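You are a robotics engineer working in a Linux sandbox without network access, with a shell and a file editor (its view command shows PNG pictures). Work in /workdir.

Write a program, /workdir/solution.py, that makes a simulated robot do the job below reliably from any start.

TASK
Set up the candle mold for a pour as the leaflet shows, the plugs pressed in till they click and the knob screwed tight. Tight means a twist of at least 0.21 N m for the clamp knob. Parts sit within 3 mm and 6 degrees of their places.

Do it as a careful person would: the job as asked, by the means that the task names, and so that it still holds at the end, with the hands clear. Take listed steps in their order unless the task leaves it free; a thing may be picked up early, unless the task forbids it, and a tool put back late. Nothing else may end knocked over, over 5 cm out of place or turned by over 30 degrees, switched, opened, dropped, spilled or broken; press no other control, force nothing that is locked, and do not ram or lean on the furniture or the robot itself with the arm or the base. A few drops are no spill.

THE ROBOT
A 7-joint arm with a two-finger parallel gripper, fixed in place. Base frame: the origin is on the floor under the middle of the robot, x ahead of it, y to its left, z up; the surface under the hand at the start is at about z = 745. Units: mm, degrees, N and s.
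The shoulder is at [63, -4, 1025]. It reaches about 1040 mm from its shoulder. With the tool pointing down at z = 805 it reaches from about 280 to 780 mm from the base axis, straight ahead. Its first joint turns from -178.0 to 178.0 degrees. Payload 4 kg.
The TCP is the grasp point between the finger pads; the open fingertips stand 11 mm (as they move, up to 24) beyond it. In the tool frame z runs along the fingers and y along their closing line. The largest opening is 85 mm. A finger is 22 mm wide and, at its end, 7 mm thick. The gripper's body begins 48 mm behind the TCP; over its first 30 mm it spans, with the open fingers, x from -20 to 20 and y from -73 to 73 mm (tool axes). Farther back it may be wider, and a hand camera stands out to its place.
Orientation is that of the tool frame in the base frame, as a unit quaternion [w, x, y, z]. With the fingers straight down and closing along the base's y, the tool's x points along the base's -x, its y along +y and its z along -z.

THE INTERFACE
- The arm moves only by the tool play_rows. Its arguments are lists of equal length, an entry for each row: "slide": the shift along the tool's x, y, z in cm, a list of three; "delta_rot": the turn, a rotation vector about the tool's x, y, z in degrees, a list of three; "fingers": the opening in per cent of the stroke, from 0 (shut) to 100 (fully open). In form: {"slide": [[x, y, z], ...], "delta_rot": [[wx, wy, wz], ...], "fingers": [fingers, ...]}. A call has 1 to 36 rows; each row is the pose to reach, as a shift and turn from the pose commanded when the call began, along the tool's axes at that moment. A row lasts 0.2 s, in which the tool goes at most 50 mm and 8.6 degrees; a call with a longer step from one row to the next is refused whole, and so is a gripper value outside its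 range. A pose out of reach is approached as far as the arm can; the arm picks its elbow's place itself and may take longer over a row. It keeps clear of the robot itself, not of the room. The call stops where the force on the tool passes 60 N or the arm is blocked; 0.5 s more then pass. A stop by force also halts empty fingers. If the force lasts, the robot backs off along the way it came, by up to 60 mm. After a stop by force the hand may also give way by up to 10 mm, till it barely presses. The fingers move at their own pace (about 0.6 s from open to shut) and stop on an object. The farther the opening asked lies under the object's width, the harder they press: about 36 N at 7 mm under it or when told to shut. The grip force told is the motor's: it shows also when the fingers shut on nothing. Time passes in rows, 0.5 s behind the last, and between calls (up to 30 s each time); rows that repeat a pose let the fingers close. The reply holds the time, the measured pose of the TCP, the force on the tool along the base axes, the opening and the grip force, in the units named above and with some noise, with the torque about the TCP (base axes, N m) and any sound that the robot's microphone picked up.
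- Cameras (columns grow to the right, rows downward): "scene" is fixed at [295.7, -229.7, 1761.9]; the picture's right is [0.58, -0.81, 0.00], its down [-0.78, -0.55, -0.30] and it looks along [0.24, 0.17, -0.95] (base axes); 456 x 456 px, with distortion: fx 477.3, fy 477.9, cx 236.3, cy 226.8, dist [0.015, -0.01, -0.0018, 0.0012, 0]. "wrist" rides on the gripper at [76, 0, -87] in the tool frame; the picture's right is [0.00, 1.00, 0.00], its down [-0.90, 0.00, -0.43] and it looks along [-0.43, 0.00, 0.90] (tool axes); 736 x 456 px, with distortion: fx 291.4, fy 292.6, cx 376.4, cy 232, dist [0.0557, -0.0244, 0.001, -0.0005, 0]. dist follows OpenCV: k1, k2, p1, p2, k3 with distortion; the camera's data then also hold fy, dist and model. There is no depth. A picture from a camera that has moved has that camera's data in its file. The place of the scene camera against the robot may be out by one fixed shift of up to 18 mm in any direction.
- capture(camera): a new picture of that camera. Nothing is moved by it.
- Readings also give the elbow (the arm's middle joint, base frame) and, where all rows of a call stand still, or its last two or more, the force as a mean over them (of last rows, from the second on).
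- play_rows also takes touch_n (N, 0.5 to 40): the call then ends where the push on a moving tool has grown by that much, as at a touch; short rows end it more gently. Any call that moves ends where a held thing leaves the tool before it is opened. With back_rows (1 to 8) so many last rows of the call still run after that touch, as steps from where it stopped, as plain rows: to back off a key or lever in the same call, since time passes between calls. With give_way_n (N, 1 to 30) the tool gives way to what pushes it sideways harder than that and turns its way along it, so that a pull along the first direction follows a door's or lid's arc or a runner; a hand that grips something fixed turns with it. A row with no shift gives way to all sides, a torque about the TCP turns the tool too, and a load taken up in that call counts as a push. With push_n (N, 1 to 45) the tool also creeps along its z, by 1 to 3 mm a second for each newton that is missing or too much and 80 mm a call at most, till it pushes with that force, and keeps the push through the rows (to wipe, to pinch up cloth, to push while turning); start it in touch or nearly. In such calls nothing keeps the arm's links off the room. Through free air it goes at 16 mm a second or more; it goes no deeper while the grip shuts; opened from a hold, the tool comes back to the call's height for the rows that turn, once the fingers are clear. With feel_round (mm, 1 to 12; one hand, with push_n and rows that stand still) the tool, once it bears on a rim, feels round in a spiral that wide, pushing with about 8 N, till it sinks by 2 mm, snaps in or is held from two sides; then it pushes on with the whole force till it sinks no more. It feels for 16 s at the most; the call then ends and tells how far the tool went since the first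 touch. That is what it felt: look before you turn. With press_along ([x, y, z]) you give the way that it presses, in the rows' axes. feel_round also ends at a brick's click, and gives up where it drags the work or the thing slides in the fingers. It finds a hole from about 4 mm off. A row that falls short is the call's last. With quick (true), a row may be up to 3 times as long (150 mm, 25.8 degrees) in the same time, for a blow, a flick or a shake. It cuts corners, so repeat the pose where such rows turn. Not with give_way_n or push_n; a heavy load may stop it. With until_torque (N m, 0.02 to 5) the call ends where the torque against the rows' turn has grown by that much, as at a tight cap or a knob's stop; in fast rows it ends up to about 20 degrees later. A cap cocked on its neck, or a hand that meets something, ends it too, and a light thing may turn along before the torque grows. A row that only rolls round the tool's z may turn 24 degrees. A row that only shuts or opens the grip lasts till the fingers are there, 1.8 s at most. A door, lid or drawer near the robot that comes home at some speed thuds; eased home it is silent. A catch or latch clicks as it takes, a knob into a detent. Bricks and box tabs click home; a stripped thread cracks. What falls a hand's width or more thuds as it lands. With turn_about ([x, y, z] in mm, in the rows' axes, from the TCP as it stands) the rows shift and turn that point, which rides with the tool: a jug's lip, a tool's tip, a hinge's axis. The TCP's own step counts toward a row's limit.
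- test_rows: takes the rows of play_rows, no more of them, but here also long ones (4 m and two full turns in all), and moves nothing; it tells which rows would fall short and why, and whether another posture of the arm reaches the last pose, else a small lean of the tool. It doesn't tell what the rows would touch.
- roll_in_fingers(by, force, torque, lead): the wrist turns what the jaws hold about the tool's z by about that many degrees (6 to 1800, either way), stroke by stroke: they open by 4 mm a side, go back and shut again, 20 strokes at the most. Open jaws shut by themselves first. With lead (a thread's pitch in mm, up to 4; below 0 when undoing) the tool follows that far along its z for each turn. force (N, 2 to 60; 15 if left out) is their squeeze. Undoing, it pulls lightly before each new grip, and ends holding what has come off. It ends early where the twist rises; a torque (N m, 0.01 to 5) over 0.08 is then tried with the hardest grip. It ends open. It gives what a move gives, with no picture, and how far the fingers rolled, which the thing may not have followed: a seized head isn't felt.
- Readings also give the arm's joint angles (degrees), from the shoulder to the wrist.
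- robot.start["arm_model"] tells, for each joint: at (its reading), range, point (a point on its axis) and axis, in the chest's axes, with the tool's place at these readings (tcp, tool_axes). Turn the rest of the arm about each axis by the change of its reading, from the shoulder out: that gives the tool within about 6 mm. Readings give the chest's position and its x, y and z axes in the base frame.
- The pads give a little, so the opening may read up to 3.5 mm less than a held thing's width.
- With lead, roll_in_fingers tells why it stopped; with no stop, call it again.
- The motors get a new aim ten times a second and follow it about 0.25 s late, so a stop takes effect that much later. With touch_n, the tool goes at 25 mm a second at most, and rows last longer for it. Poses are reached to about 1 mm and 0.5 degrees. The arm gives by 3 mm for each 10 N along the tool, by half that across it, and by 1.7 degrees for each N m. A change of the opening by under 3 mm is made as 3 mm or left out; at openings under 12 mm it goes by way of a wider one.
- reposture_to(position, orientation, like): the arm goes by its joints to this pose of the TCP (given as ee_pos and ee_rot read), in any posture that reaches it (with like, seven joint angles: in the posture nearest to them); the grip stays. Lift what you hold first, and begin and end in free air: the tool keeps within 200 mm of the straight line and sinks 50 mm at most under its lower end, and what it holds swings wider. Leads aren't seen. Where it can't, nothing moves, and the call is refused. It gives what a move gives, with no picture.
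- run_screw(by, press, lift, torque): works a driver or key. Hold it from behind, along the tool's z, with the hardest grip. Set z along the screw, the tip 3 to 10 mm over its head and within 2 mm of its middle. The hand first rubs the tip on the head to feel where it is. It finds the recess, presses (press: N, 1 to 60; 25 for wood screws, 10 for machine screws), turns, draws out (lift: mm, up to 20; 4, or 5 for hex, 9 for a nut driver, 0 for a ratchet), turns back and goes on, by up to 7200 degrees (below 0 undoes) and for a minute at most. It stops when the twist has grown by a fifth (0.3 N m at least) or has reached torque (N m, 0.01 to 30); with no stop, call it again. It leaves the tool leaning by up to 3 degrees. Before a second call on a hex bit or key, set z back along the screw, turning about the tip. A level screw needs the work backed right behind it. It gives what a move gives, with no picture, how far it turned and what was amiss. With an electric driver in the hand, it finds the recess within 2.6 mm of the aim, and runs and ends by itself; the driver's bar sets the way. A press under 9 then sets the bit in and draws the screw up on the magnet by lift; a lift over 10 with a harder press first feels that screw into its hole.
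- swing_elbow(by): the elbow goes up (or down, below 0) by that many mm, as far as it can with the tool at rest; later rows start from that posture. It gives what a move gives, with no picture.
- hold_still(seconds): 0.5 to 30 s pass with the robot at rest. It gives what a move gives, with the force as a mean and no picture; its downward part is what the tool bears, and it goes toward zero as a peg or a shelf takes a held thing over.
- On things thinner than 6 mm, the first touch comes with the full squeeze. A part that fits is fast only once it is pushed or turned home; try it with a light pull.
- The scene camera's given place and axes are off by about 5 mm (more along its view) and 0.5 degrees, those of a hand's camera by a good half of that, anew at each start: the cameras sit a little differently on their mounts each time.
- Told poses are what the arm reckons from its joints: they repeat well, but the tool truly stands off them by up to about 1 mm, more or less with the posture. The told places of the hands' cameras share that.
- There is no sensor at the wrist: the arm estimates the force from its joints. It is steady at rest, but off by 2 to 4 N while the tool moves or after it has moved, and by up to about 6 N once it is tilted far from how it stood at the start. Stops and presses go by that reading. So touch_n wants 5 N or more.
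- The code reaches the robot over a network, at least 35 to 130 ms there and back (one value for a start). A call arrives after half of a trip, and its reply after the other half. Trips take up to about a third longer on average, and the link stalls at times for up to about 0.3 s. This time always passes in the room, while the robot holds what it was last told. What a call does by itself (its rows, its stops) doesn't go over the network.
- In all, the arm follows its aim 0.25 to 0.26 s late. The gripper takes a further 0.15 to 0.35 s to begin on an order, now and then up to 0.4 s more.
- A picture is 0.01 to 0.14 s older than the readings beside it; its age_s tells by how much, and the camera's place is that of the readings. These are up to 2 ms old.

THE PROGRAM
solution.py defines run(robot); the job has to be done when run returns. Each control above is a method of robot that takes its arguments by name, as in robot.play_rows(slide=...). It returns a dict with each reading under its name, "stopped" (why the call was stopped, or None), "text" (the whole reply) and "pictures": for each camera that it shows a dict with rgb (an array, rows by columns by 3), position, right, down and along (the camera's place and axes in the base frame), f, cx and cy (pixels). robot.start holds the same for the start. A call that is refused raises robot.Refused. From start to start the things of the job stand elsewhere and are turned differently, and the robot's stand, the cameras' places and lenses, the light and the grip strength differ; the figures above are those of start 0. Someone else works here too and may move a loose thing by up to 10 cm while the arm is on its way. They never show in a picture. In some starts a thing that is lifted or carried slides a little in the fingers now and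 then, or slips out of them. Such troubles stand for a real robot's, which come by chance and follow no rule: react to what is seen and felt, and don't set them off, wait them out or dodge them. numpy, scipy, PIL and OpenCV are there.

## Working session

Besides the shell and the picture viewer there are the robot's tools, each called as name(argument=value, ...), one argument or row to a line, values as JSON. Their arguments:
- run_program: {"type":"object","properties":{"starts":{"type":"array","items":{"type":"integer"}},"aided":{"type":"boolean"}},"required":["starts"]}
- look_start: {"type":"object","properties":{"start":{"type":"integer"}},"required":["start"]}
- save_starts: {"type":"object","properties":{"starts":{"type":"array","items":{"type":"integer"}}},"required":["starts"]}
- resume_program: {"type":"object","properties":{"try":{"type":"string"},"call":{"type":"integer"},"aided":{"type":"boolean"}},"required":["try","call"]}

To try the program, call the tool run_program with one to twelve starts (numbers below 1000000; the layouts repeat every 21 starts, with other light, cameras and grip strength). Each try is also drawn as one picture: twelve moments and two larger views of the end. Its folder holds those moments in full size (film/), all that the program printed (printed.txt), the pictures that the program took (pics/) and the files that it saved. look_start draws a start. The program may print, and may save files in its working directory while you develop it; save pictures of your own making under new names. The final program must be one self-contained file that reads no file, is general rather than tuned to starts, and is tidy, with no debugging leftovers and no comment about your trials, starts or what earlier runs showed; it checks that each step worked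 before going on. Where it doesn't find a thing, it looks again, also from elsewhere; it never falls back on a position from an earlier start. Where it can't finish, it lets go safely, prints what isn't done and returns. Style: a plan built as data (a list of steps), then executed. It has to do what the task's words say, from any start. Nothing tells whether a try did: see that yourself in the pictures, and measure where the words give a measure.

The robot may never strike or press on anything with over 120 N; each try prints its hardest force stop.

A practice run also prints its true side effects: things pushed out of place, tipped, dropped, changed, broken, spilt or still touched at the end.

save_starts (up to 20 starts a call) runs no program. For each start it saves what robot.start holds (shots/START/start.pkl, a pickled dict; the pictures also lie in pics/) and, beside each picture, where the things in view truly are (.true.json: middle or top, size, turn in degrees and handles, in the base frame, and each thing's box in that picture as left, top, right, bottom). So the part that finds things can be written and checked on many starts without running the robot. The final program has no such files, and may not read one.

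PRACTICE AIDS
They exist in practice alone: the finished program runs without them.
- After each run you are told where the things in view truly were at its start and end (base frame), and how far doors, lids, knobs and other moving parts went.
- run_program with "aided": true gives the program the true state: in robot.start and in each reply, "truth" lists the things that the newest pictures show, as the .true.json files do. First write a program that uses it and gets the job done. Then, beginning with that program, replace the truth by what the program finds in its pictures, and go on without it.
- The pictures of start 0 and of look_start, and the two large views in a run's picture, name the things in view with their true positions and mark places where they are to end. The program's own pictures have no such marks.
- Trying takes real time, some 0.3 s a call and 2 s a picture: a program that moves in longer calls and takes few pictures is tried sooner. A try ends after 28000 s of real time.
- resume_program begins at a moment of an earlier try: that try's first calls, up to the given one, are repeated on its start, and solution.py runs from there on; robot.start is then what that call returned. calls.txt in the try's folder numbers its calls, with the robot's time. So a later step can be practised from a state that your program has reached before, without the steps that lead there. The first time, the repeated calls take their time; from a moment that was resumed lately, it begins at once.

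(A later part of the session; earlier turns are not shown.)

```bash
cd /workdir && cat src/80_job*
```

```text
# ---------------------------------------------------------------- the plan

@dataclass(eq=False)
class Step:
    kind: Kind
    spot: np.ndarray      # where it goes, in the frame of the mold base
    seat: float           # the height of its underside above the plate when it is home
    entry: float          # how far above that it first meets what it goes into or onto
    rest: float           # how far above that it comes to rest by itself
    finish: str = ""      # the method of Job that brings it home from there
    spin: float = 0.0

    def __str__(self):
        return f"step {PLAN.index(self) + 1} ({self.kind.name})"

    @property
    def clear(self):
        """How far above its seat it is free of everything."""
        over_pin = self.kind.family == "tube"
        return (PIN_SEAT + PIN.height - self.seat if over_pin else self.entry) + (SLIDE + 6 if self.kind.two_ended else 14)


PLAN = ([Step(PLUGS[size], spot, 0.0, 5.0, 1.2, "press_till_click") for size, spot in SOCKETS]
        + [Step(PIN, spot, PIN_SEAT, 13.5, 0.0) for _, spot in SOCKETS]
        + [Step(TUBES[size], spot, 6.0, 14.0, 0.0) for size, spot in SOCKETS]
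        + [Step(RINGS[size], spot, 70.2, 23.3, 0.0, spin=45) for size, spot in SOCKETS]
        + [Step(CROSS, vec(0, 0, 0), 86.1, 30.0, 0.0),
           Step(KNOB, vec(0, 0, 0), 101.8, 14.0, 7.5, "screw_tight")])

TRIES_PER_STEP = 20
FREE_AIR = 1050.0         # the height at which the hand may swing about
PLUG_PUSH = 45.0
THREAD_PITCH = 1.25
KNOB_TORQUE = 0.32

# Spots to look at, from the mold base: the first round, and a wider one for what that one missed.
ROUNDS = ([(-110, y) for y in (-360, -120, 120, 360)] + [(130, y) for y in (360, 120, -120, -360)],
          [(170, y) for y in (-440, -240, 0, 240, 440)] + [(-170, y) for y in (440, 240, 0, -240, -440)])
SOCKET_VIEWS = ((-135, 0), (-85, 22), (-30, -12), (30, 22), (85, -12), (135, 8))      # heading, lean
TABLE_SPOTS = [vec(600, y, MAT_Z) for y in (150, 350, -50, -250, 500)]                # to look for the base


# ---------------------------------------------------------------- carrying it out

class Trouble(Exception):
    """Something did not go as planned."""


def centred(kind, hold):
    """A part's pose in the tool frame after the fingers have drawn it into their middle plane."""
    flat = vec(1, 0, 1)
    R = swing(hold.axis, hold.axis * flat) @ hold.R
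    return Pose(kind.middle(hold) * flat - R[:, 2] * kind.height / 2, R)


class Job:
    def __init__(self, robot):
        self.mishaps = (Trouble, robot.Refused, ValueError)
        self.arm = Arm(robot)
        self.planner = Planner(self.arm, None)
        self.room = None
        self.base = None          # the mold base as last seen
        self.base_moved = False
        self.attempt = None       # the pose of the tool that is being tried for taking a part
        self.load = None          # the part in the hand, posed in the tool frame
        self.done = {}            # the part that each finished step has put in place

    # -- moving

    def holds(self):
        return bool(self.load) and self.arm.width > max(2 * self.load.kind.grip_radius - 7, 2.0)

    def expect(self, stop=None):
        if self.load and not self.holds():
            raise Trouble(f"the {self.load.kind.name} is not in the fingers")
        if stop and stop != FELL_SHORT:
            raise Trouble(stop)

    def travel(self, goal):
        arm = self.arm
        if arm.is_twisted() and norm(goal.p - arm.aim.p) > 100:
            self.unwind()
        for again in (False, True):
            rows = self.planner.route(goal, self.load) if self.room else arm.sweep(arm.aim, goal, 40.0)
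            stop = arm.follow(rows, careful=again or any(map(arm.is_awkward, rows)))
            self.expect(stop)
            if not stop:
                return
            self.unwind()
        raise Trouble(FELL_SHORT)

    def unwind(self):
        """Rises above everything, and there brings the arm back into its usual posture."""
        arm = self.arm
        log('UNWIND') #DEV
        for _ in range(4):
            stop = arm.move(self.planner.lifted(arm.aim, FREE_AIR - arm.aim.p[2]), 35.0)
            self.expect(stop)
            if not stop:
                break
            self.expect(arm.move(spun(arm.aim, np.copysign(20, arm.joints[6]))))
        azimuth, (twist, wrist, roll) = np.clip(arm.azimuth(arm.pose.p), -20, 30), arm.joints[4:]
        bent = np.copysign(35, wrist)
        for wrist_joints in ((twist, bent, roll / 2), (0, bent, 0), (0, 75, 0)):
            self.expect(arm.bend_to(vec(azimuth, 5, 0, 100, *wrist_joints)))

    def let_go(self):
        load, self.load = self.load, None
        self.arm.grip(open_width(load.kind, load.pose))
        self.expect(self.arm.move(backed(self.arm.aim, load.kind.hover), 18.0))

    # -- looking

    def views_from(self, poses):
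        views = []
        for pose in filter(None, poses):
            self.travel(pose)
            views.append(self.arm.look())
        return views

    def views_of(self, spots, distance):
        self.arm.opening = FULL_OPENING
        return self.views_from(self.planner.viewpoint(np.r_[spot[:2], MAT_Z], distance) for spot in spots)

    def chart(self, centre=None, half=None):
        """A chart of the table round a place, or of all of it."""
        base = self.room.base.p
        low, high = vec(TABLE_FRONT, base[1] - 560), vec(base[0] + 340, base[1] + 560)
        if centre is not None:
            centre = np.clip(centre[:2], low, high)
            low, high = np.maximum(low, centre - half), np.minimum(high, centre + half)
        return Chart(low, high, self.room)

    def survey(self):
        """Finds the mold base, sets the camera right by it, and finds all that stands round it."""
        arm, table = self.arm, Chart((TABLE_FRONT, -600), (950, 800))
        first = self.planner.viewpoint(TABLE_SPOTS[0], 380)
        if self.room or not arm.reposture(first):
            self.travel(first)
        self.room = self.planner.room = None
        for spot in TABLE_SPOTS:
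            base = find_base(table, self.views_of([spot], 380))
            if not base:
                continue
            headings = [arm.azimuth(base.p) + heading for heading, _ in SOCKET_VIEWS]
            axes = [tool_axes(heading, leaning(heading, lean)) for heading, (_, lean) in zip(headings, SOCKET_VIEWS)]
            views = self.views_from(Pose(base.p - R[:, 2] * 185, R) for R in axes)
            self.travel(backed(arm.aim, 50))
            views += self.views_of([base.p[:2] + offset for offset in ROUNDS[0]], 380)
            mount, base, miss = calibrate(base, views)
            m = CAMERA.inverse() * mount; log('mount', m.p, turn_vector(m.R), 'base', base.p, base.yaw, miss) #DEV
            if miss < 0.45 and shows_base(views[0], base, []) and shows_base(views[5], base, []):
                break
        else:
            raise Trouble("the mold base was not found")
        if self.base and abs(wrap(base.yaw - self.base.yaw)) > 90:
            base = spun(base, 180)
        arm.mount, self.base, self.base_moved = mount, base, False
        self.room = self.planner.room = Room(base, find_mat(table, views), find_leaflet(views))
        for step, part in self.done.items():
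            part.pose = self.target(step)
            self.room.seated.append(part)
        self.rescan(self.chart(), views)
        if not self.room.is_complete():
            self.rescan(self.chart(), views + self.views_of([base.p[:2] + offset for offset in ROUNDS[1]], 340))

    def rescan(self, chart, views):
        """Brings what is known of the parts on a chart up to date."""
        room, doubtful = self.room, []
        for step, part in list(self.done.items()):
            if not step.finish and self.is_on_top(step) and room.in_sight(part, views) > 2:
                seen = refined(part.kind, [part.pose], views)
                log(' still', step, seen.middle - part.middle, round(seen.pose.tilt, 1), round(seen.score, 2)) #DEV
                if seen.score < 0.25 or seen.score > seen.kind.likely and differ(seen.kind, seen.pose, part.pose, 6.0, 9.0):
                    log('UNSEATED', step.kind.name, step.spot) #DEV
                    room.seated.remove(self.done.pop(step))
                    doubtful.append(seen)
        for part in list(room.loose):
            if chart.contains(part.middle) and room.in_sight(part, views) > 1:
                seen = refined(part.kind, [part.pose], views)
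                room.loose.remove(part)
                (room.loose if seen.score > seen.kind.sure else doubtful).append(seen)
        room.add(find_parts(chart, views, room, doubtful))
        log('rescan', len(room.loose), len(room.seated), '; '.join(f'{p.kind.name} {p.middle.round()} t{p.pose.tilt:.0f} {p.score:.2f}' for p in room.loose)) #DEV

    def inspect(self, place):
        """Looks at a place from four sides."""
        middle = vec(np.clip(place[0], 420, self.base.p[0] + 110), place[1])
        spots = [middle + offset for offset in ((-60, -80), (-60, 80), (60, 80), (60, -80))]
        self.rescan(self.chart(place, 240), self.views_of(spots, 310))

    def search(self, near=None):
        """Looks for the parts that are not accounted for: near a place first, then everywhere."""
        base = self.base.p
        if near is not None:
            self.inspect(near)
        for offsets in ROUNDS:
            if near is None or not self.room.is_complete():
                self.rescan(self.chart(), self.views_of([base[:2] + offset for offset in offsets], 340))
                near = base

    def review(self, views, without=None):
        """Checks that the loose parts in sight still lie where they did. Gives whether they all do."""
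        for part in self.room.loose:
            near = [view for view in views if norm(view.pose.p - part.middle) < 290 and self.room.in_sight(part, [view])]
            if near and part is not without:
                pose = fit(part.kind, part.pose, near, SIDEWAYS, (3, 2))
                if max(agreement(part.kind, pose, [view]) for view in near) < 0.3:
                    log('GONE', part.kind.name, part.middle, [round(agreement(part.kind, pose, [view]), 2) for view in near]) #DEV
                    self.room.refute(part)
                    self.search(part.middle)
                    return False
        return True

    def target(self, step):
        base = self.room.base
        return spun(Pose(base.to_world(step.spot + UP * step.seat), base.R), step.spin)

    def is_on_top(self, step):
        later = PLAN[PLAN.index(step) + 1:]
        return not any(other in self.done and (norm(other.spot - step.spot) < 1 or other.kind is CROSS) for other in later)

    def sits(self, step, views):
        """Whether the views show the step's part in its place."""
        kind, target = step.kind, self.target(step)
        if len(views) > 1:
            pose = refined(kind, [target], views).pose
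        else:
            pose = fit(kind, target, views, SIDEWAYS, (4, 3, 2, 1.5))
        score = agreement(kind, pose, views)
        log(' sits', kind.name, len(views), kind.middle(pose) - kind.middle(target), round(pose.tilt, 1), round(score, 2)) #DEV
        return score > (0.3 if len(views) > 1 else 0.5) and not differ(kind, pose, target, 5.0 if kind is PIN else 2.7, 5.5)

    # -- taking

    def seen_closely(self, part, views):
        """The part as two close views show it, or None if it is not in both."""
        kind = part.kind
        seen = refined(kind, [part.pose], views)
        if not kind.two_ended:
            options = [seen, refined(kind, [flipped(kind, seen.pose)], views)]
            if seen.score < kind.sure:
                options.append(refined(kind, [posed(kind, part.middle, *way) for way in itertools.chain(*attitudes(kind))], views))
            log(' ways', [(round(o.pose.tilt), round(o.score, 2), round(self.room.unrest(o), 2)) for o in options]) #DEV
            seen = max(options, key=lambda option: option.score - self.room.unrest(option))
        log(' seen', seen.middle, 'moved', seen.middle - part.middle, 'tilt', round(seen.pose.tilt, 1), [round(agreement(kind, seen.pose, [v]), 2) for v in views]) #DEV
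        if seen.score < kind.likely + 0.04 or min(agreement(kind, seen.pose, [view]) for view in views) < kind.likely - 0.05:
            return None
        if kind.family == "ring":
            seen.pose = with_spokes_on_axes(seen, views)
        return seen

    def approach(self, step):
        """Brings the hand over a part for this step and looks at it closely. Gives the part and its grasp."""
        arm, room, kind, target = self.arm, self.room, step.kind, self.target(step)

        def cost(option):
            grasp, part = option
            in_the_way = room.level(part.middle) > MAT_Z
            return grasp.cost + 60 * max(0, kind.sure - part.score) + 40 * room.refutals(part) - 200 * in_the_way

        for _ in range(5):
            options = [(self.planner.grasp(part, target, step.clear), part) for part in room.loose if part.kind is kind]
            options = [(grasp, part) for grasp, part in options if grasp]
            if not options:
                break
            grasp, part = min(options, key=cost)
            log('take', kind.name, part.middle, 'pitch', grasp.pitch, 'cost', round(grasp.cost, 1)) #DEV
            arm.opening, self.attempt = open_width(kind, grasp.hold), grasp.tool
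            hover = backed(grasp.tool, kind.hover)
            views = self.views_from([self.planner.side_view(hover), hover])
            seen = self.seen_closely(part, views)
            if not seen:
                room.refute(part)
                self.search(part.middle)
                continue
            shifted = differ(kind, seen.pose, part.pose, 8.0, 12.0)
            part.pose, part.score = seen.pose, seen.score
            if self.review(views, without=part) and not shifted:
                grasp = self.planner.grasp(part, target, step.clear, like=grasp.tool)
                if grasp:
                    arm.opening, self.attempt = open_width(kind, grasp.hold), grasp.tool
                    return part, grasp
        room.mistaken, self.attempt = kind, None
        self.search()
        raise Trouble(f"no {kind.name} was found that the hand can take")

    def take(self, part, grasp):
        arm, kind = self.arm, part.kind
        hover, on_floor = backed(grasp.tool, kind.hover), self.room.headroom(grasp.tool, 0) < 1.5 and kind is PIN
        if norm(hover.p - arm.aim.p) > 8 or norm(turn_vector(hover.R.T @ arm.aim.R)) > 12:
            self.travel(hover)
        self.expect(arm.move(backed(grasp.tool, kind.hover - 16), 12.0))
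        arm.move(grasp.tool.raised(2.0 * on_floor), 5.0, touch_n=10)
        if norm(arm.pose.p - grasp.tool.p) > 4:
            raise Trouble(f"something is in the way of the fingers at the {kind.name}")
        if on_floor:
            arm.move(grasp.tool.raised(-6), 1.5, touch_n=6)
        arm.grip(2 * kind.grip_radius - 9)
        self.load = Part(kind, centred(kind, arm.pose.inverse() * grasp.tool * grasp.hold))
        log(' hold off', self.load.pose.p - grasp.hold.p, 'width', arm.width) #DEV
        self.room.loose.remove(part)
        self.expect()
        self.expect(arm.move(arm.aim.raised(25), 9.0))
        self.attempt = None

    # -- putting

    def park(self):
        """Sets the part in the hand down, to be taken anew."""
        arm, load = self.arm, self.load
        for _ in range(3):
            tool = self.planner.parking(load)
            if not tool:
                raise Trouble(f"there is no room to set the {load.kind.name} down")
            log('park', load.kind.name, tool.p) #DEV
            self.travel(tool.raised(SLIDE + 4))
            if self.hold_is_kept(arm.look()):
                break
        arm.move(arm.aim.raised(-SLIDE - 14), 4.0, touch_n=6)
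        self.expect()
        part = Part(load.kind, arm.pose * load.pose)
        self.room.loose.append(part)
        self.let_go()
        if part.pose.tilt > 8 and not part.kind.two_ended:
            self.search(part.middle)

    def hold_is_kept(self, view):
        """Whether the part lies in the hand as thought. If it does not, corrects what is thought."""
        load = self.load
        if load.kind is PIN:
            return True
        seen, score = hold_in(view, load)
        if score < 0.3 or not differ(load.kind, seen, load.pose, 1.6, 3.0):
            return True
        load.pose = seen
        return False

    def line_up(self, step):
        """Brings the held part over its place. Gives the tool's pose for its seat, or None if there is none."""
        room, load = self.room, self.load
        for _ in range(4):
            put, price = self.planner.putting(step.kind, load.pose, self.target(step), step.clear)
            if price == np.inf:
                return None
            self.travel(put.raised(step.clear))
            view = self.arm.look()
            if not self.hold_is_kept(view):
                continue
            if not shows_base(view, room.base, room.seated + [Part(load.kind, view.tool * load.pose)]):
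                self.base_moved = True
                raise Trouble("the mold base is not where it was")
            return put
        return None

    def lower(self, step, put, feeling):
        """Lowers the held part onto its place. Gives whether it went down as far as it should."""
        arm, above = self.arm, put.raised(step.entry + 4)

        def height():
            self.expect()
            return arm.pose.p[2] - put.p[2] - step.rest

        if not arm.move(above, 5.0, touch_n=12):
            arm.settle(above)
            arm.move(arm.aim.raised(step.rest - step.entry - 12), 2.5, touch_n=8)
        log(' touched at', arm.pose.p - put.p) #DEV
        if feeling and 1.5 < height() < step.entry + 3:
            arm.play([arm.aim] * 10, push_n=10, feel_round=5, press_along=(-UP @ arm.aim.R).tolist())
            log(' felt to', arm.pose.p - put.p) #DEV
        return height() < (8.0 if step.kind is PIN else 2.5)

    def gauge_pin(self, step, put):
        """Finds how far the pin has slid in the fingers, by touching the plug's top with it beside the hole."""
        arm, beside = self.arm, put.shifted(8 * put.R[:, 1])
        self.expect(arm.move(beside.raised(step.clear), 10.0))
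        touched = arm.move(beside.raised(step.entry - 6), 3.0, touch_n=8)
        slid = arm.pose.p[2] - put.p[2] - step.entry
        log(' pin slid', slid) #DEV
        if touched and abs(slid) > 2:
            self.load.pose = self.load.pose.shifted(-slid * UP @ put.R)
        self.expect(arm.move(arm.aim.raised(12), 6.0))

    def press_till_click(self, step):
        arm = self.arm
        arm.play([arm.aim] * 12, push_n=PLUG_PUSH)
        for _ in range(4):
            if arm.heard("snap") or arm.force[2] > PLUG_PUSH + 9:
                break
            arm.play([arm.aim.raised(-1.2)] * 3)
        for _ in range(3):
            if arm.force[2] > 10:
                arm.move(Pose(arm.pose.p, arm.aim.R), 5.0)
        return arm.heard("snap")

    def screw_tight(self, step):
        """Turns the knob down till it is tight. If it binds early or does not take, undoes it again."""
        arm, turned, stop = self.arm, 0.0, ""
        needed = 360 * step.rest / THREAD_PITCH
        while not stop and turned < 2 * needed:
            rolled, stop = arm.roll(by=1800, force=15, torque=KNOB_TORQUE, lead=THREAD_PITCH)
            turned += max(rolled, 90.0)
        log(' turned', turned, stop) #DEV
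        if "torque" in stop and turned > 0.6 * needed:
            return True
        for _ in range(6):
            arm.roll(by=-1800, force=25, lead=-THREAD_PITCH)
            if arm.width < 2 * KNOB.grip_radius + 2:
                break
        arm.grip(2 * KNOB.grip_radius - 9)
        self.load.pose = Pose(self.load.pose.p * vec(0, 0, 1), self.load.pose.R)
        return False

    def place(self, step):
        """Puts the held part in its place, or sets it down if it is held the wrong way for that."""
        arm = self.arm
        arm.sounds.clear()
        for attempt in range(4):
            put = self.line_up(step)
            if not put:
                return self.park()
            if self.lower(step, put, feeling=attempt > 0) or arm.heard("snap"):
                if not step.finish or getattr(self, step.finish)(step):
                    break
            self.expect(arm.move(put.raised(step.clear), 10.0))
            if step.kind is PIN and attempt == 0:
                self.gauge_pin(step, put)
        else:
            return self.park()
        self.done[step] = part = Part(step.kind, self.target(step))
        self.room.seated.append(part)
        self.room.mistaken = None
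        self.let_go()
        views = [arm.look()]
        if not self.sits(step, views) or step.kind is KNOB: #DEV
            views += self.views_from([self.planner.side_view(arm.aim)])
            if not self.sits(step, views) and not step.finish:
                self.room.seated.remove(self.done.pop(step))
                self.room.loose.append(part)
                raise Trouble(f"the {step.kind.name} is not seen in its place")
        self.review(views)

    def empty_hand(self):
        """Sets down what the hand holds, without letting it fall, and backs off."""
        arm = self.arm
        if not self.load:
            arm.move(backed(arm.aim, 25), 9.0)
            return
        try:
            self.expect()
            self.expect(arm.move(arm.aim.raised(25), 9.0))
            self.park()
        except Trouble:
            if self.holds():
                arm.move(arm.aim.raised(-250), 5.0, touch_n=8)
            if self.load:
                self.let_go()

    def recover(self):
        """Gets the hand empty and free, and finds out where things are now."""
        where = self.arm.pose.p
        if self.attempt:
            self.planner.unlucky.append(self.attempt)
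            self.attempt = None
        if self.base_moved and self.room:
            self.room.floors.append((self.base.raised(POST_HEIGHT), vec(190, 190)))
        self.empty_hand()
        if self.room and not self.base_moved:
            self.search(where)

    def carry_out(self, plan):
        """Works through the steps in their order, and mends what goes wrong on the way."""
        tries, troubled = dict.fromkeys(plan, 0), False
        while pending := [step for step in plan if step not in self.done]:
            step = pending[0]
            tries[step] += 1
            if tries[step] > TRIES_PER_STEP:
                return
            log('STEP', step, 'calls', self.arm.robot.n, 'time', self.arm.reply['time']) #DEV
            try:
                if troubled:
                    self.recover()
                    troubled = False
                elif self.base_moved or not self.room:
                    self.survey()
                else:
                    self.take(*self.approach(step))
                    self.place(step)
                    layer = [other for other in plan if other.kind.family == step.kind.family]
                    if not step.finish and all(other in self.done for other in layer):
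                        self.inspect(self.base.p)
            except self.mishaps as trouble:
                print(f"{step}: {trouble}")
                log('TROUBLE', trouble if isinstance(trouble, Trouble) else _tb.format_exc()) #DEV
                troubled = True

    def withdraw(self):
        """Leaves the hand empty and well above the work."""
        try:
            self.empty_hand()
            if self.room:
                self.arm.opening = FULL_OPENING
                self.travel(self.planner.viewpoint(self.base.p, 330))
                self.arm.look() #DEV
        except self.mishaps as trouble:
            print(f"Withdrawing: {trouble}")


def run(robot):
    job = Job(robot)
    job.carry_out(PLAN)
    job.withdraw()
    undone = [str(step) for step in PLAN if step not in job.done]
    print(f"Not done: {', '.join(undone)}." if undone else "The mold is set up.")
```

```bash
cd /workdir && cat src/30_camera* src/40_fit*
```

```text
# ---------------------------------------------------------------- the hand and its camera

CAMERA = Pose(vec(76.4, 0, -86.6), turn(vec(0, 1, 0), -25.45) @ turn(UP, 90))


def fingertip_reach(opening):
    """How far the fingertips stand beyond the TCP at an opening."""
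    return float(np.interp(opening, (0, 21, 32, 42.4, 54, 64.5, 75, 85.3),
                           (24, 24, 23.3, 22.1, 20.2, 17.8, 14.8, 11.1)))


def finger_boxes(opening):
    """The fingers as boxes (low corner, high corner) in the tool frame."""
    tip, y = fingertip_reach(opening), opening / 2
    left = [((-11, y, tip - 12), (11, y + 10, tip)),
            ((-11, y, tip - 38), (11, y + 15, tip - 12)),
            ((-14, y, tip - 56), (14, y + 26, tip - 38)),
            ((-20, max(y - 20, 8), -80), (20, min(y + 48, 73), tip - 52))]
    right = [((lo[0], -hi[1], lo[2]), (hi[0], -lo[1], hi[2])) for lo, hi in left]
    return left + right


HAND_BOXES = [((-20, -40, -100), (20, 40, -48)),       # palm
              ((-58, -22, -112), (-20, 22, -62)),      # box behind the palm
              ((40, -20, -128), (108, 20, -76)),       # camera
              ((40, -48, -185), (92, 48, -125)),       # the arm's own camera housing
              ((-47, -32, -350), (47, 32, -92)),       # wrist
              ((-32, -47, -350), (32, 47, -92))]


def ramp(x, low, high):
    return np.clip((x - low) / (high - low), 0, 1)


class View:
    """A picture of the wrist camera, with the place that it was taken from."""

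    def __init__(self, picture, tool, opening, mount):
        self.rgb = picture["rgb"]
        self.tool, self.opening = tool, opening
        self.focal = vec(picture["f"], picture.get("fy", picture["f"]))
        self.centre = vec(picture["cx"], picture["cy"])
        self.dist = np.array(picture.get("dist", np.zeros(5)), float)
        self.maps = {}
        self.remount(mount)

    def remount(self, mount):
        self.pose = self.tool * mount
        self.maps.pop("free", None)

    def project(self, points, pose=None):
        q = (pose or self.pose).to_local(points).astype(np.float32 if np.ndim(points) > 2 else float)
        x, y = (q[..., i] / np.maximum(q[..., 2], 1.0) for i in (0, 1))
        k1, k2, p1, p2, k3 = self.dist.tolist()
        r2 = np.minimum(x * x + y * y, 2.8)
        k = 1 + r2 * (k1 + r2 * (k2 + r2 * k3))
        return self.centre + self.focal * np.stack([x * k + 2 * p1 * x * y + p2 * (r2 + 2 * x * x),
                                                    y * k + 2 * p2 * x * y + p1 * (r2 + 2 * y * y)], -1)

    def ray(self, pixel):
        plain = cv2.undistortPoints(((pixel - self.centre) / self.focal).reshape(-1, 1, 2), np.eye(3), self.dist)
        return unit(np.insert(plain.reshape(pixel.shape), 2, 1.0, -1) @ self.pose.R.T)

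    def at_height(self, pixel, z):
        ray = self.ray(pixel)
        return self.pose.p + ray * (z - self.pose.p[2]) / min(ray[2], -1e-3)

    def scale(self, point):
        """Pixels per mm at a point."""
        return self.focal[0] / max(self.pose.to_local(point)[2], 1.0)

    def sample(self, name, pixels):
        """The values of one of the picture's maps at the pixels."""
        u, v = (np.atleast_2d(pixels[..., i]).astype(np.float32) for i in (0, 1))
        image = self.map(name)
        border = cv2.BORDER_CONSTANT if name == "free" else cv2.BORDER_REPLICATE
        values = cv2.remap(image, u, v, cv2.INTER_LINEAR, borderMode=border)
        return values.reshape(pixels.shape[:-1] + image.shape[2:]) / np.float32(255)

    def sees(self, points):
        return self.sample("free", self.project(points)) > 0.99

    def map(self, name):
        """The smoothed picture ("rgb"), its brightness ("light"), what the hand leaves "free", or
        the share of a colour; in steps of 1/255."""
        if name not in self.maps:
            self.maps[name] = np.round(255 * self.make_map(name)).astype(np.uint16 if name in ("rgb", "light") else np.uint8)
        return self.maps[name]

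    def make_map(self, name):
        if name == "free":
            return self.free_of_hand()
        rgb = self.rgb.astype(np.float32)
        if name in ("rgb", "light"):
            return cv2.GaussianBlur(rgb if name == "rgb" else rgb.mean(2), (0, 0), 0.6)
        hue, saturation, value = cv2.split(cv2.cvtColor(cv2.GaussianBlur(rgb, (0, 0), 0.8), cv2.COLOR_RGB2HSV))
        if name == "black":
            r, g, _ = cv2.split(cv2.GaussianBlur(rgb, (0, 0), 1.0))
            level = float(np.clip(np.percentile(value, 60), 100, 140))
            return (ramp(value, 0.72 * level, 0.55 * level) * ramp(saturation, 0.45, 0.3)
                    * ramp((g - r) / (g + 20), 0.13, 0.05))
        middle, width, pale = {"orange": (24, 13, 0.42), "blue": (218, 20, 0.40), "red": (356, 16, 0.28),
                               "brass": (52, 22, 0.36), "green": (172, 30, 0.17)}[name]
        return (ramp(abs(wrap(hue - middle)), width + 5, width - 5) * ramp(saturation, pale - 0.1, pale + 0.1)
                * ramp(value * saturation, 6, 14))

    def free_of_hand(self):
        """1 where the picture shows the room, 0 where it shows the gripper or its own border."""
        free = np.zeros(self.rgb.shape[:2], np.uint8)
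        free[3:-3, 3:-3] = 1
        for lo, hi in finger_boxes(self.opening) + HAND_BOXES[:1]:
            corners = cuboid((lo[0], hi[0]), (lo[1], hi[1]), (max(lo[2], -70), hi[2]))
            pixels = self.project(self.tool.to_world(corners))
            cv2.fillConvexPoly(free, cv2.convexHull(np.round(pixels).astype(np.int32)), 0)
        return cv2.erode(free, np.ones((5, 5), np.uint8))


# ---------------------------------------------------------------- fitting models to edges

STEP = 0.5      # pixels between the samples across an edge


def hulls(kind, pose, view):
    """For each convex piece, its outline: corner points (in the part's frame) and their pixels."""
    result = []
    for solid in kind.solids:
        pixels = view.project(pose.to_world(solid))
        order = cv2.convexHull(pixels.astype(np.float32), returnPoints=False).ravel()
        result.append((solid[order], pixels[order]))
    return result


def outward(pixels):
    """Normals of the sides of a convex polygon in the picture."""
    sides = np.roll(pixels, -1, 0) - pixels
    normals = unit(np.c_[sides[:, 1], -sides[:, 0]])
    return normals * np.sign(np.sum(normals * (pixels - pixels.mean(0))))


def silhouette(kind, pose, view):
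    """Points on the outline of a part as a view shows it, and the outline's normals there."""
    pieces = [(corners, pixels, outward(pixels)) for corners, pixels in hulls(kind, pose, view)]
    points, normals = [], []
    for corners, pixels, sides in pieces:
        run = np.r_[0, np.cumsum(np.linalg.norm(np.roll(pixels, -1, 0) - pixels, axis=1))]
        along = np.linspace(0, run[-1], int(np.clip(run[-1] / 2.5, 12, 160)), endpoint=False)
        i = np.clip(np.searchsorted(run, along, side="right") - 1, 0, len(corners) - 1)
        share = ((along - run[i]) / np.maximum(run[i + 1] - run[i], 1e-9))[:, None]
        spots = corners[i] + share * (np.roll(corners, -1, 0)[i] - corners[i])
        beside = view.project(pose.to_world(spots)) + 1.2 * sides[i]
        keep = np.ones(len(spots), bool)
        for _, other, other_sides in pieces:
            if other is not pixels:
                keep &= (beside @ other_sides.T - np.sum(other * other_sides, 1)).max(1) > 0.6
        points.append(spots[keep])
        normals.append(sides[i][keep])
    return np.vstack(points), np.vstack(normals)


def circle_normals(points, pose, view):
    pixels = view.project(pose.to_world(points))
    sides = np.roll(pixels, -1, 0) - np.roll(pixels, 1, 0)
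    normals = unit(np.c_[sides[:, 1], -sides[:, 0]])
    return normals * np.sign(np.sum(normals * (pixels - pixels.mean(0))))


def model_edges(kind, pose, view):
    """The edges that a view should show of a part, as (points, normals, look) groups."""
    points, normals = silhouette(kind, pose, view)
    if kind.sunk and pose.tilt < 15:
        points, normals = points[points[:, 2] > kind.sunk], normals[points[:, 2] > kind.sunk]
    groups = []
    for mark in kind.marks:
        middle = pose.to_world(vec(0, 0, mark.z))
        size = mark.radius * view.scale(middle)
        if mark.facing * pose.axis @ unit(view.pose.p - middle) > 0.2 and size > 2.5:
            rim = circle(mark.radius, mark.z, int(np.clip(2.5 * size, 12, 100)))
            groups.append((rim, circle_normals(rim, pose, view), mark.outward))
            if mark.radius >= kind.radius:
                apart = abs(points[:, 2] - mark.z) > 1
                points, normals = points[apart], normals[apart]
    return [(points, normals, kind.colour)] + groups


def find_edges(view, pixels, normals, look, reach):
    """Searches across each model point for its edge; gives offsets in pixels and weights (0 to 1).

    look is a colour (the outline of something of that colour), "metal" (any contrast), "ridge"
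    (a bright line), or +1 / -1 (brighter / darker along the normal).
    """
    pad = 8
    offsets = np.arange(-round(reach / STEP) - pad, round(reach / STEP) + pad + 1) * STEP
    across = pixels[:, None] + normals[:, None] * offsets[None, :, None]
    along = np.c_[-normals[:, 1], normals[:, 0]][:, None]
    rgb = sum(view.sample("rgb", across + k * along) for k in (-1, 0, 1)) / 3
    level = rgb.mean((1, 2))[:, None] + 25
    slope = ndimage.gaussian_filter1d(rgb, 0.7 / STEP, axis=1, order=1) / STEP
    contrast = np.sqrt((slope ** 2).mean(2)) / level
    if look == "ridge":
        light = rgb.mean(2)
        response = (ndimage.gaussian_filter1d(light, 1.5 / STEP, axis=1)
                    - ndimage.gaussian_filter1d(light, 3.0 / STEP, axis=1)) / level
    elif look == "metal" or (look == "brass" and reach <= 2):
        response = contrast
    elif look == "black":
        inside = view.sample(look, across - 2 * normals[:, None])
        response = contrast * inside * (slope.sum(2) > 0)
    elif look in (1, -1):
        response = look * slope.mean(2) / level
    else:
        drop = -ndimage.gaussian_filter1d(view.sample(look, across), 1.2 / STEP, axis=1, order=1) / STEP
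        response = 0.3 * drop if reach > 2 else contrast * ramp(drop, 0.02, 0.12)
    inner = response[:, pad:-pad]
    peaks = (inner >= response[:, pad - 1:-pad - 1]) & (inner > response[:, pad + 1:-pad + 1])
    nearness = 1 - 0.5 * (offsets[pad:-pad] / reach) ** 2
    best = np.argmax(np.sqrt(np.maximum(inner, 0)) * peaks * nearness, 1)
    rows = np.arange(len(best))
    before, here, after = (response[rows, best + pad + k] for k in (-1, 0, 1))
    shift = np.clip(0.5 * (after - before) / np.maximum(2 * here - before - after, 1e-9), -0.5, 0.5)
    return offsets[best + pad] + STEP * shift, ramp(here, 0.008, 0.03) * peaks[rows, best]


def match_edges(kind, pose, view, reach):
    """The model points in free view, their normals, and the offsets and weights of the edges found."""
    found = []
    for points, normals, look in model_edges(kind, pose, view):
        points = pose.to_world(points)
        pixels = view.project(points)
        free = view.sample("free", pixels) > 0.99 if len(points) else np.zeros(0, bool)
        if free.any():
            found.append((points[free], normals[free],
                          *find_edges(view, pixels[free], normals[free], look, reach)))
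    return [np.concatenate(column) for column in zip(*found)]


def agreement(kind, pose, views):
    """The share of a part's expected edges that the views show in their places."""
    shares = []
    for view in views:
        found = match_edges(kind, pose, view, 2.0)
        if found:
            shares.append(found[3] * np.exp(-0.5 * (found[2] / 0.8) ** 2))
    return float(np.concatenate(shares).mean()) if shares else 0.0


def fit(kind, pose, views, freedom=np.eye(6), reaches=(8, 5, 3, 3, 2, 1.5, 1.5)):
    """Moves a part's pose till its edges lie on those of the views.

    The rows of freedom are the allowed motions: a shift (mm) and a turn about the part's middle
    (scaled to mm at its rim).
    """
    lever = max(kind.radius, kind.height / 2)
    for reach in reaches:
        middle = kind.middle(pose)
        normal, right = np.eye(len(freedom)) * 2.0, np.zeros(len(freedom))
        for view in views:
            found = match_edges(kind, pose, view, reach)
            if not found:
                continue
            points, normals, offsets, weights = found
            pixels = view.project(points)
            per_mm = np.stack([np.sum((view.project(points + 0.1 * e) - pixels) * normals, 1) / 0.1
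                               for e in np.eye(3)], 1)
            slopes = np.c_[per_mm, np.cross(points - middle, per_mm) / lever] @ freedom.T
            weights = weights / (1 + (offsets / (0.35 * reach)) ** 2)
            normal += slopes.T @ (slopes * weights[:, None])
            right += slopes.T @ (offsets * weights)
        move = np.linalg.solve(normal, right) @ freedom
        rotation = from_turn_vector(np.degrees(move[3:] / lever))
        pose = Pose(middle + move[:3] + rotation @ (pose.p - middle), rotation @ pose.R)
    return pose


def motions(shifts=(), turns=()):
    """The freedom for fit: shifts along and turns about the given directions."""
    return np.array([np.r_[d, 0, 0, 0] for d in shifts] + [np.r_[0, 0, 0, d] for d in turns], float)


SIDEWAYS = motions(np.eye(3)[:2])
FLAT = motions(np.eye(3)[:2], [UP])
```

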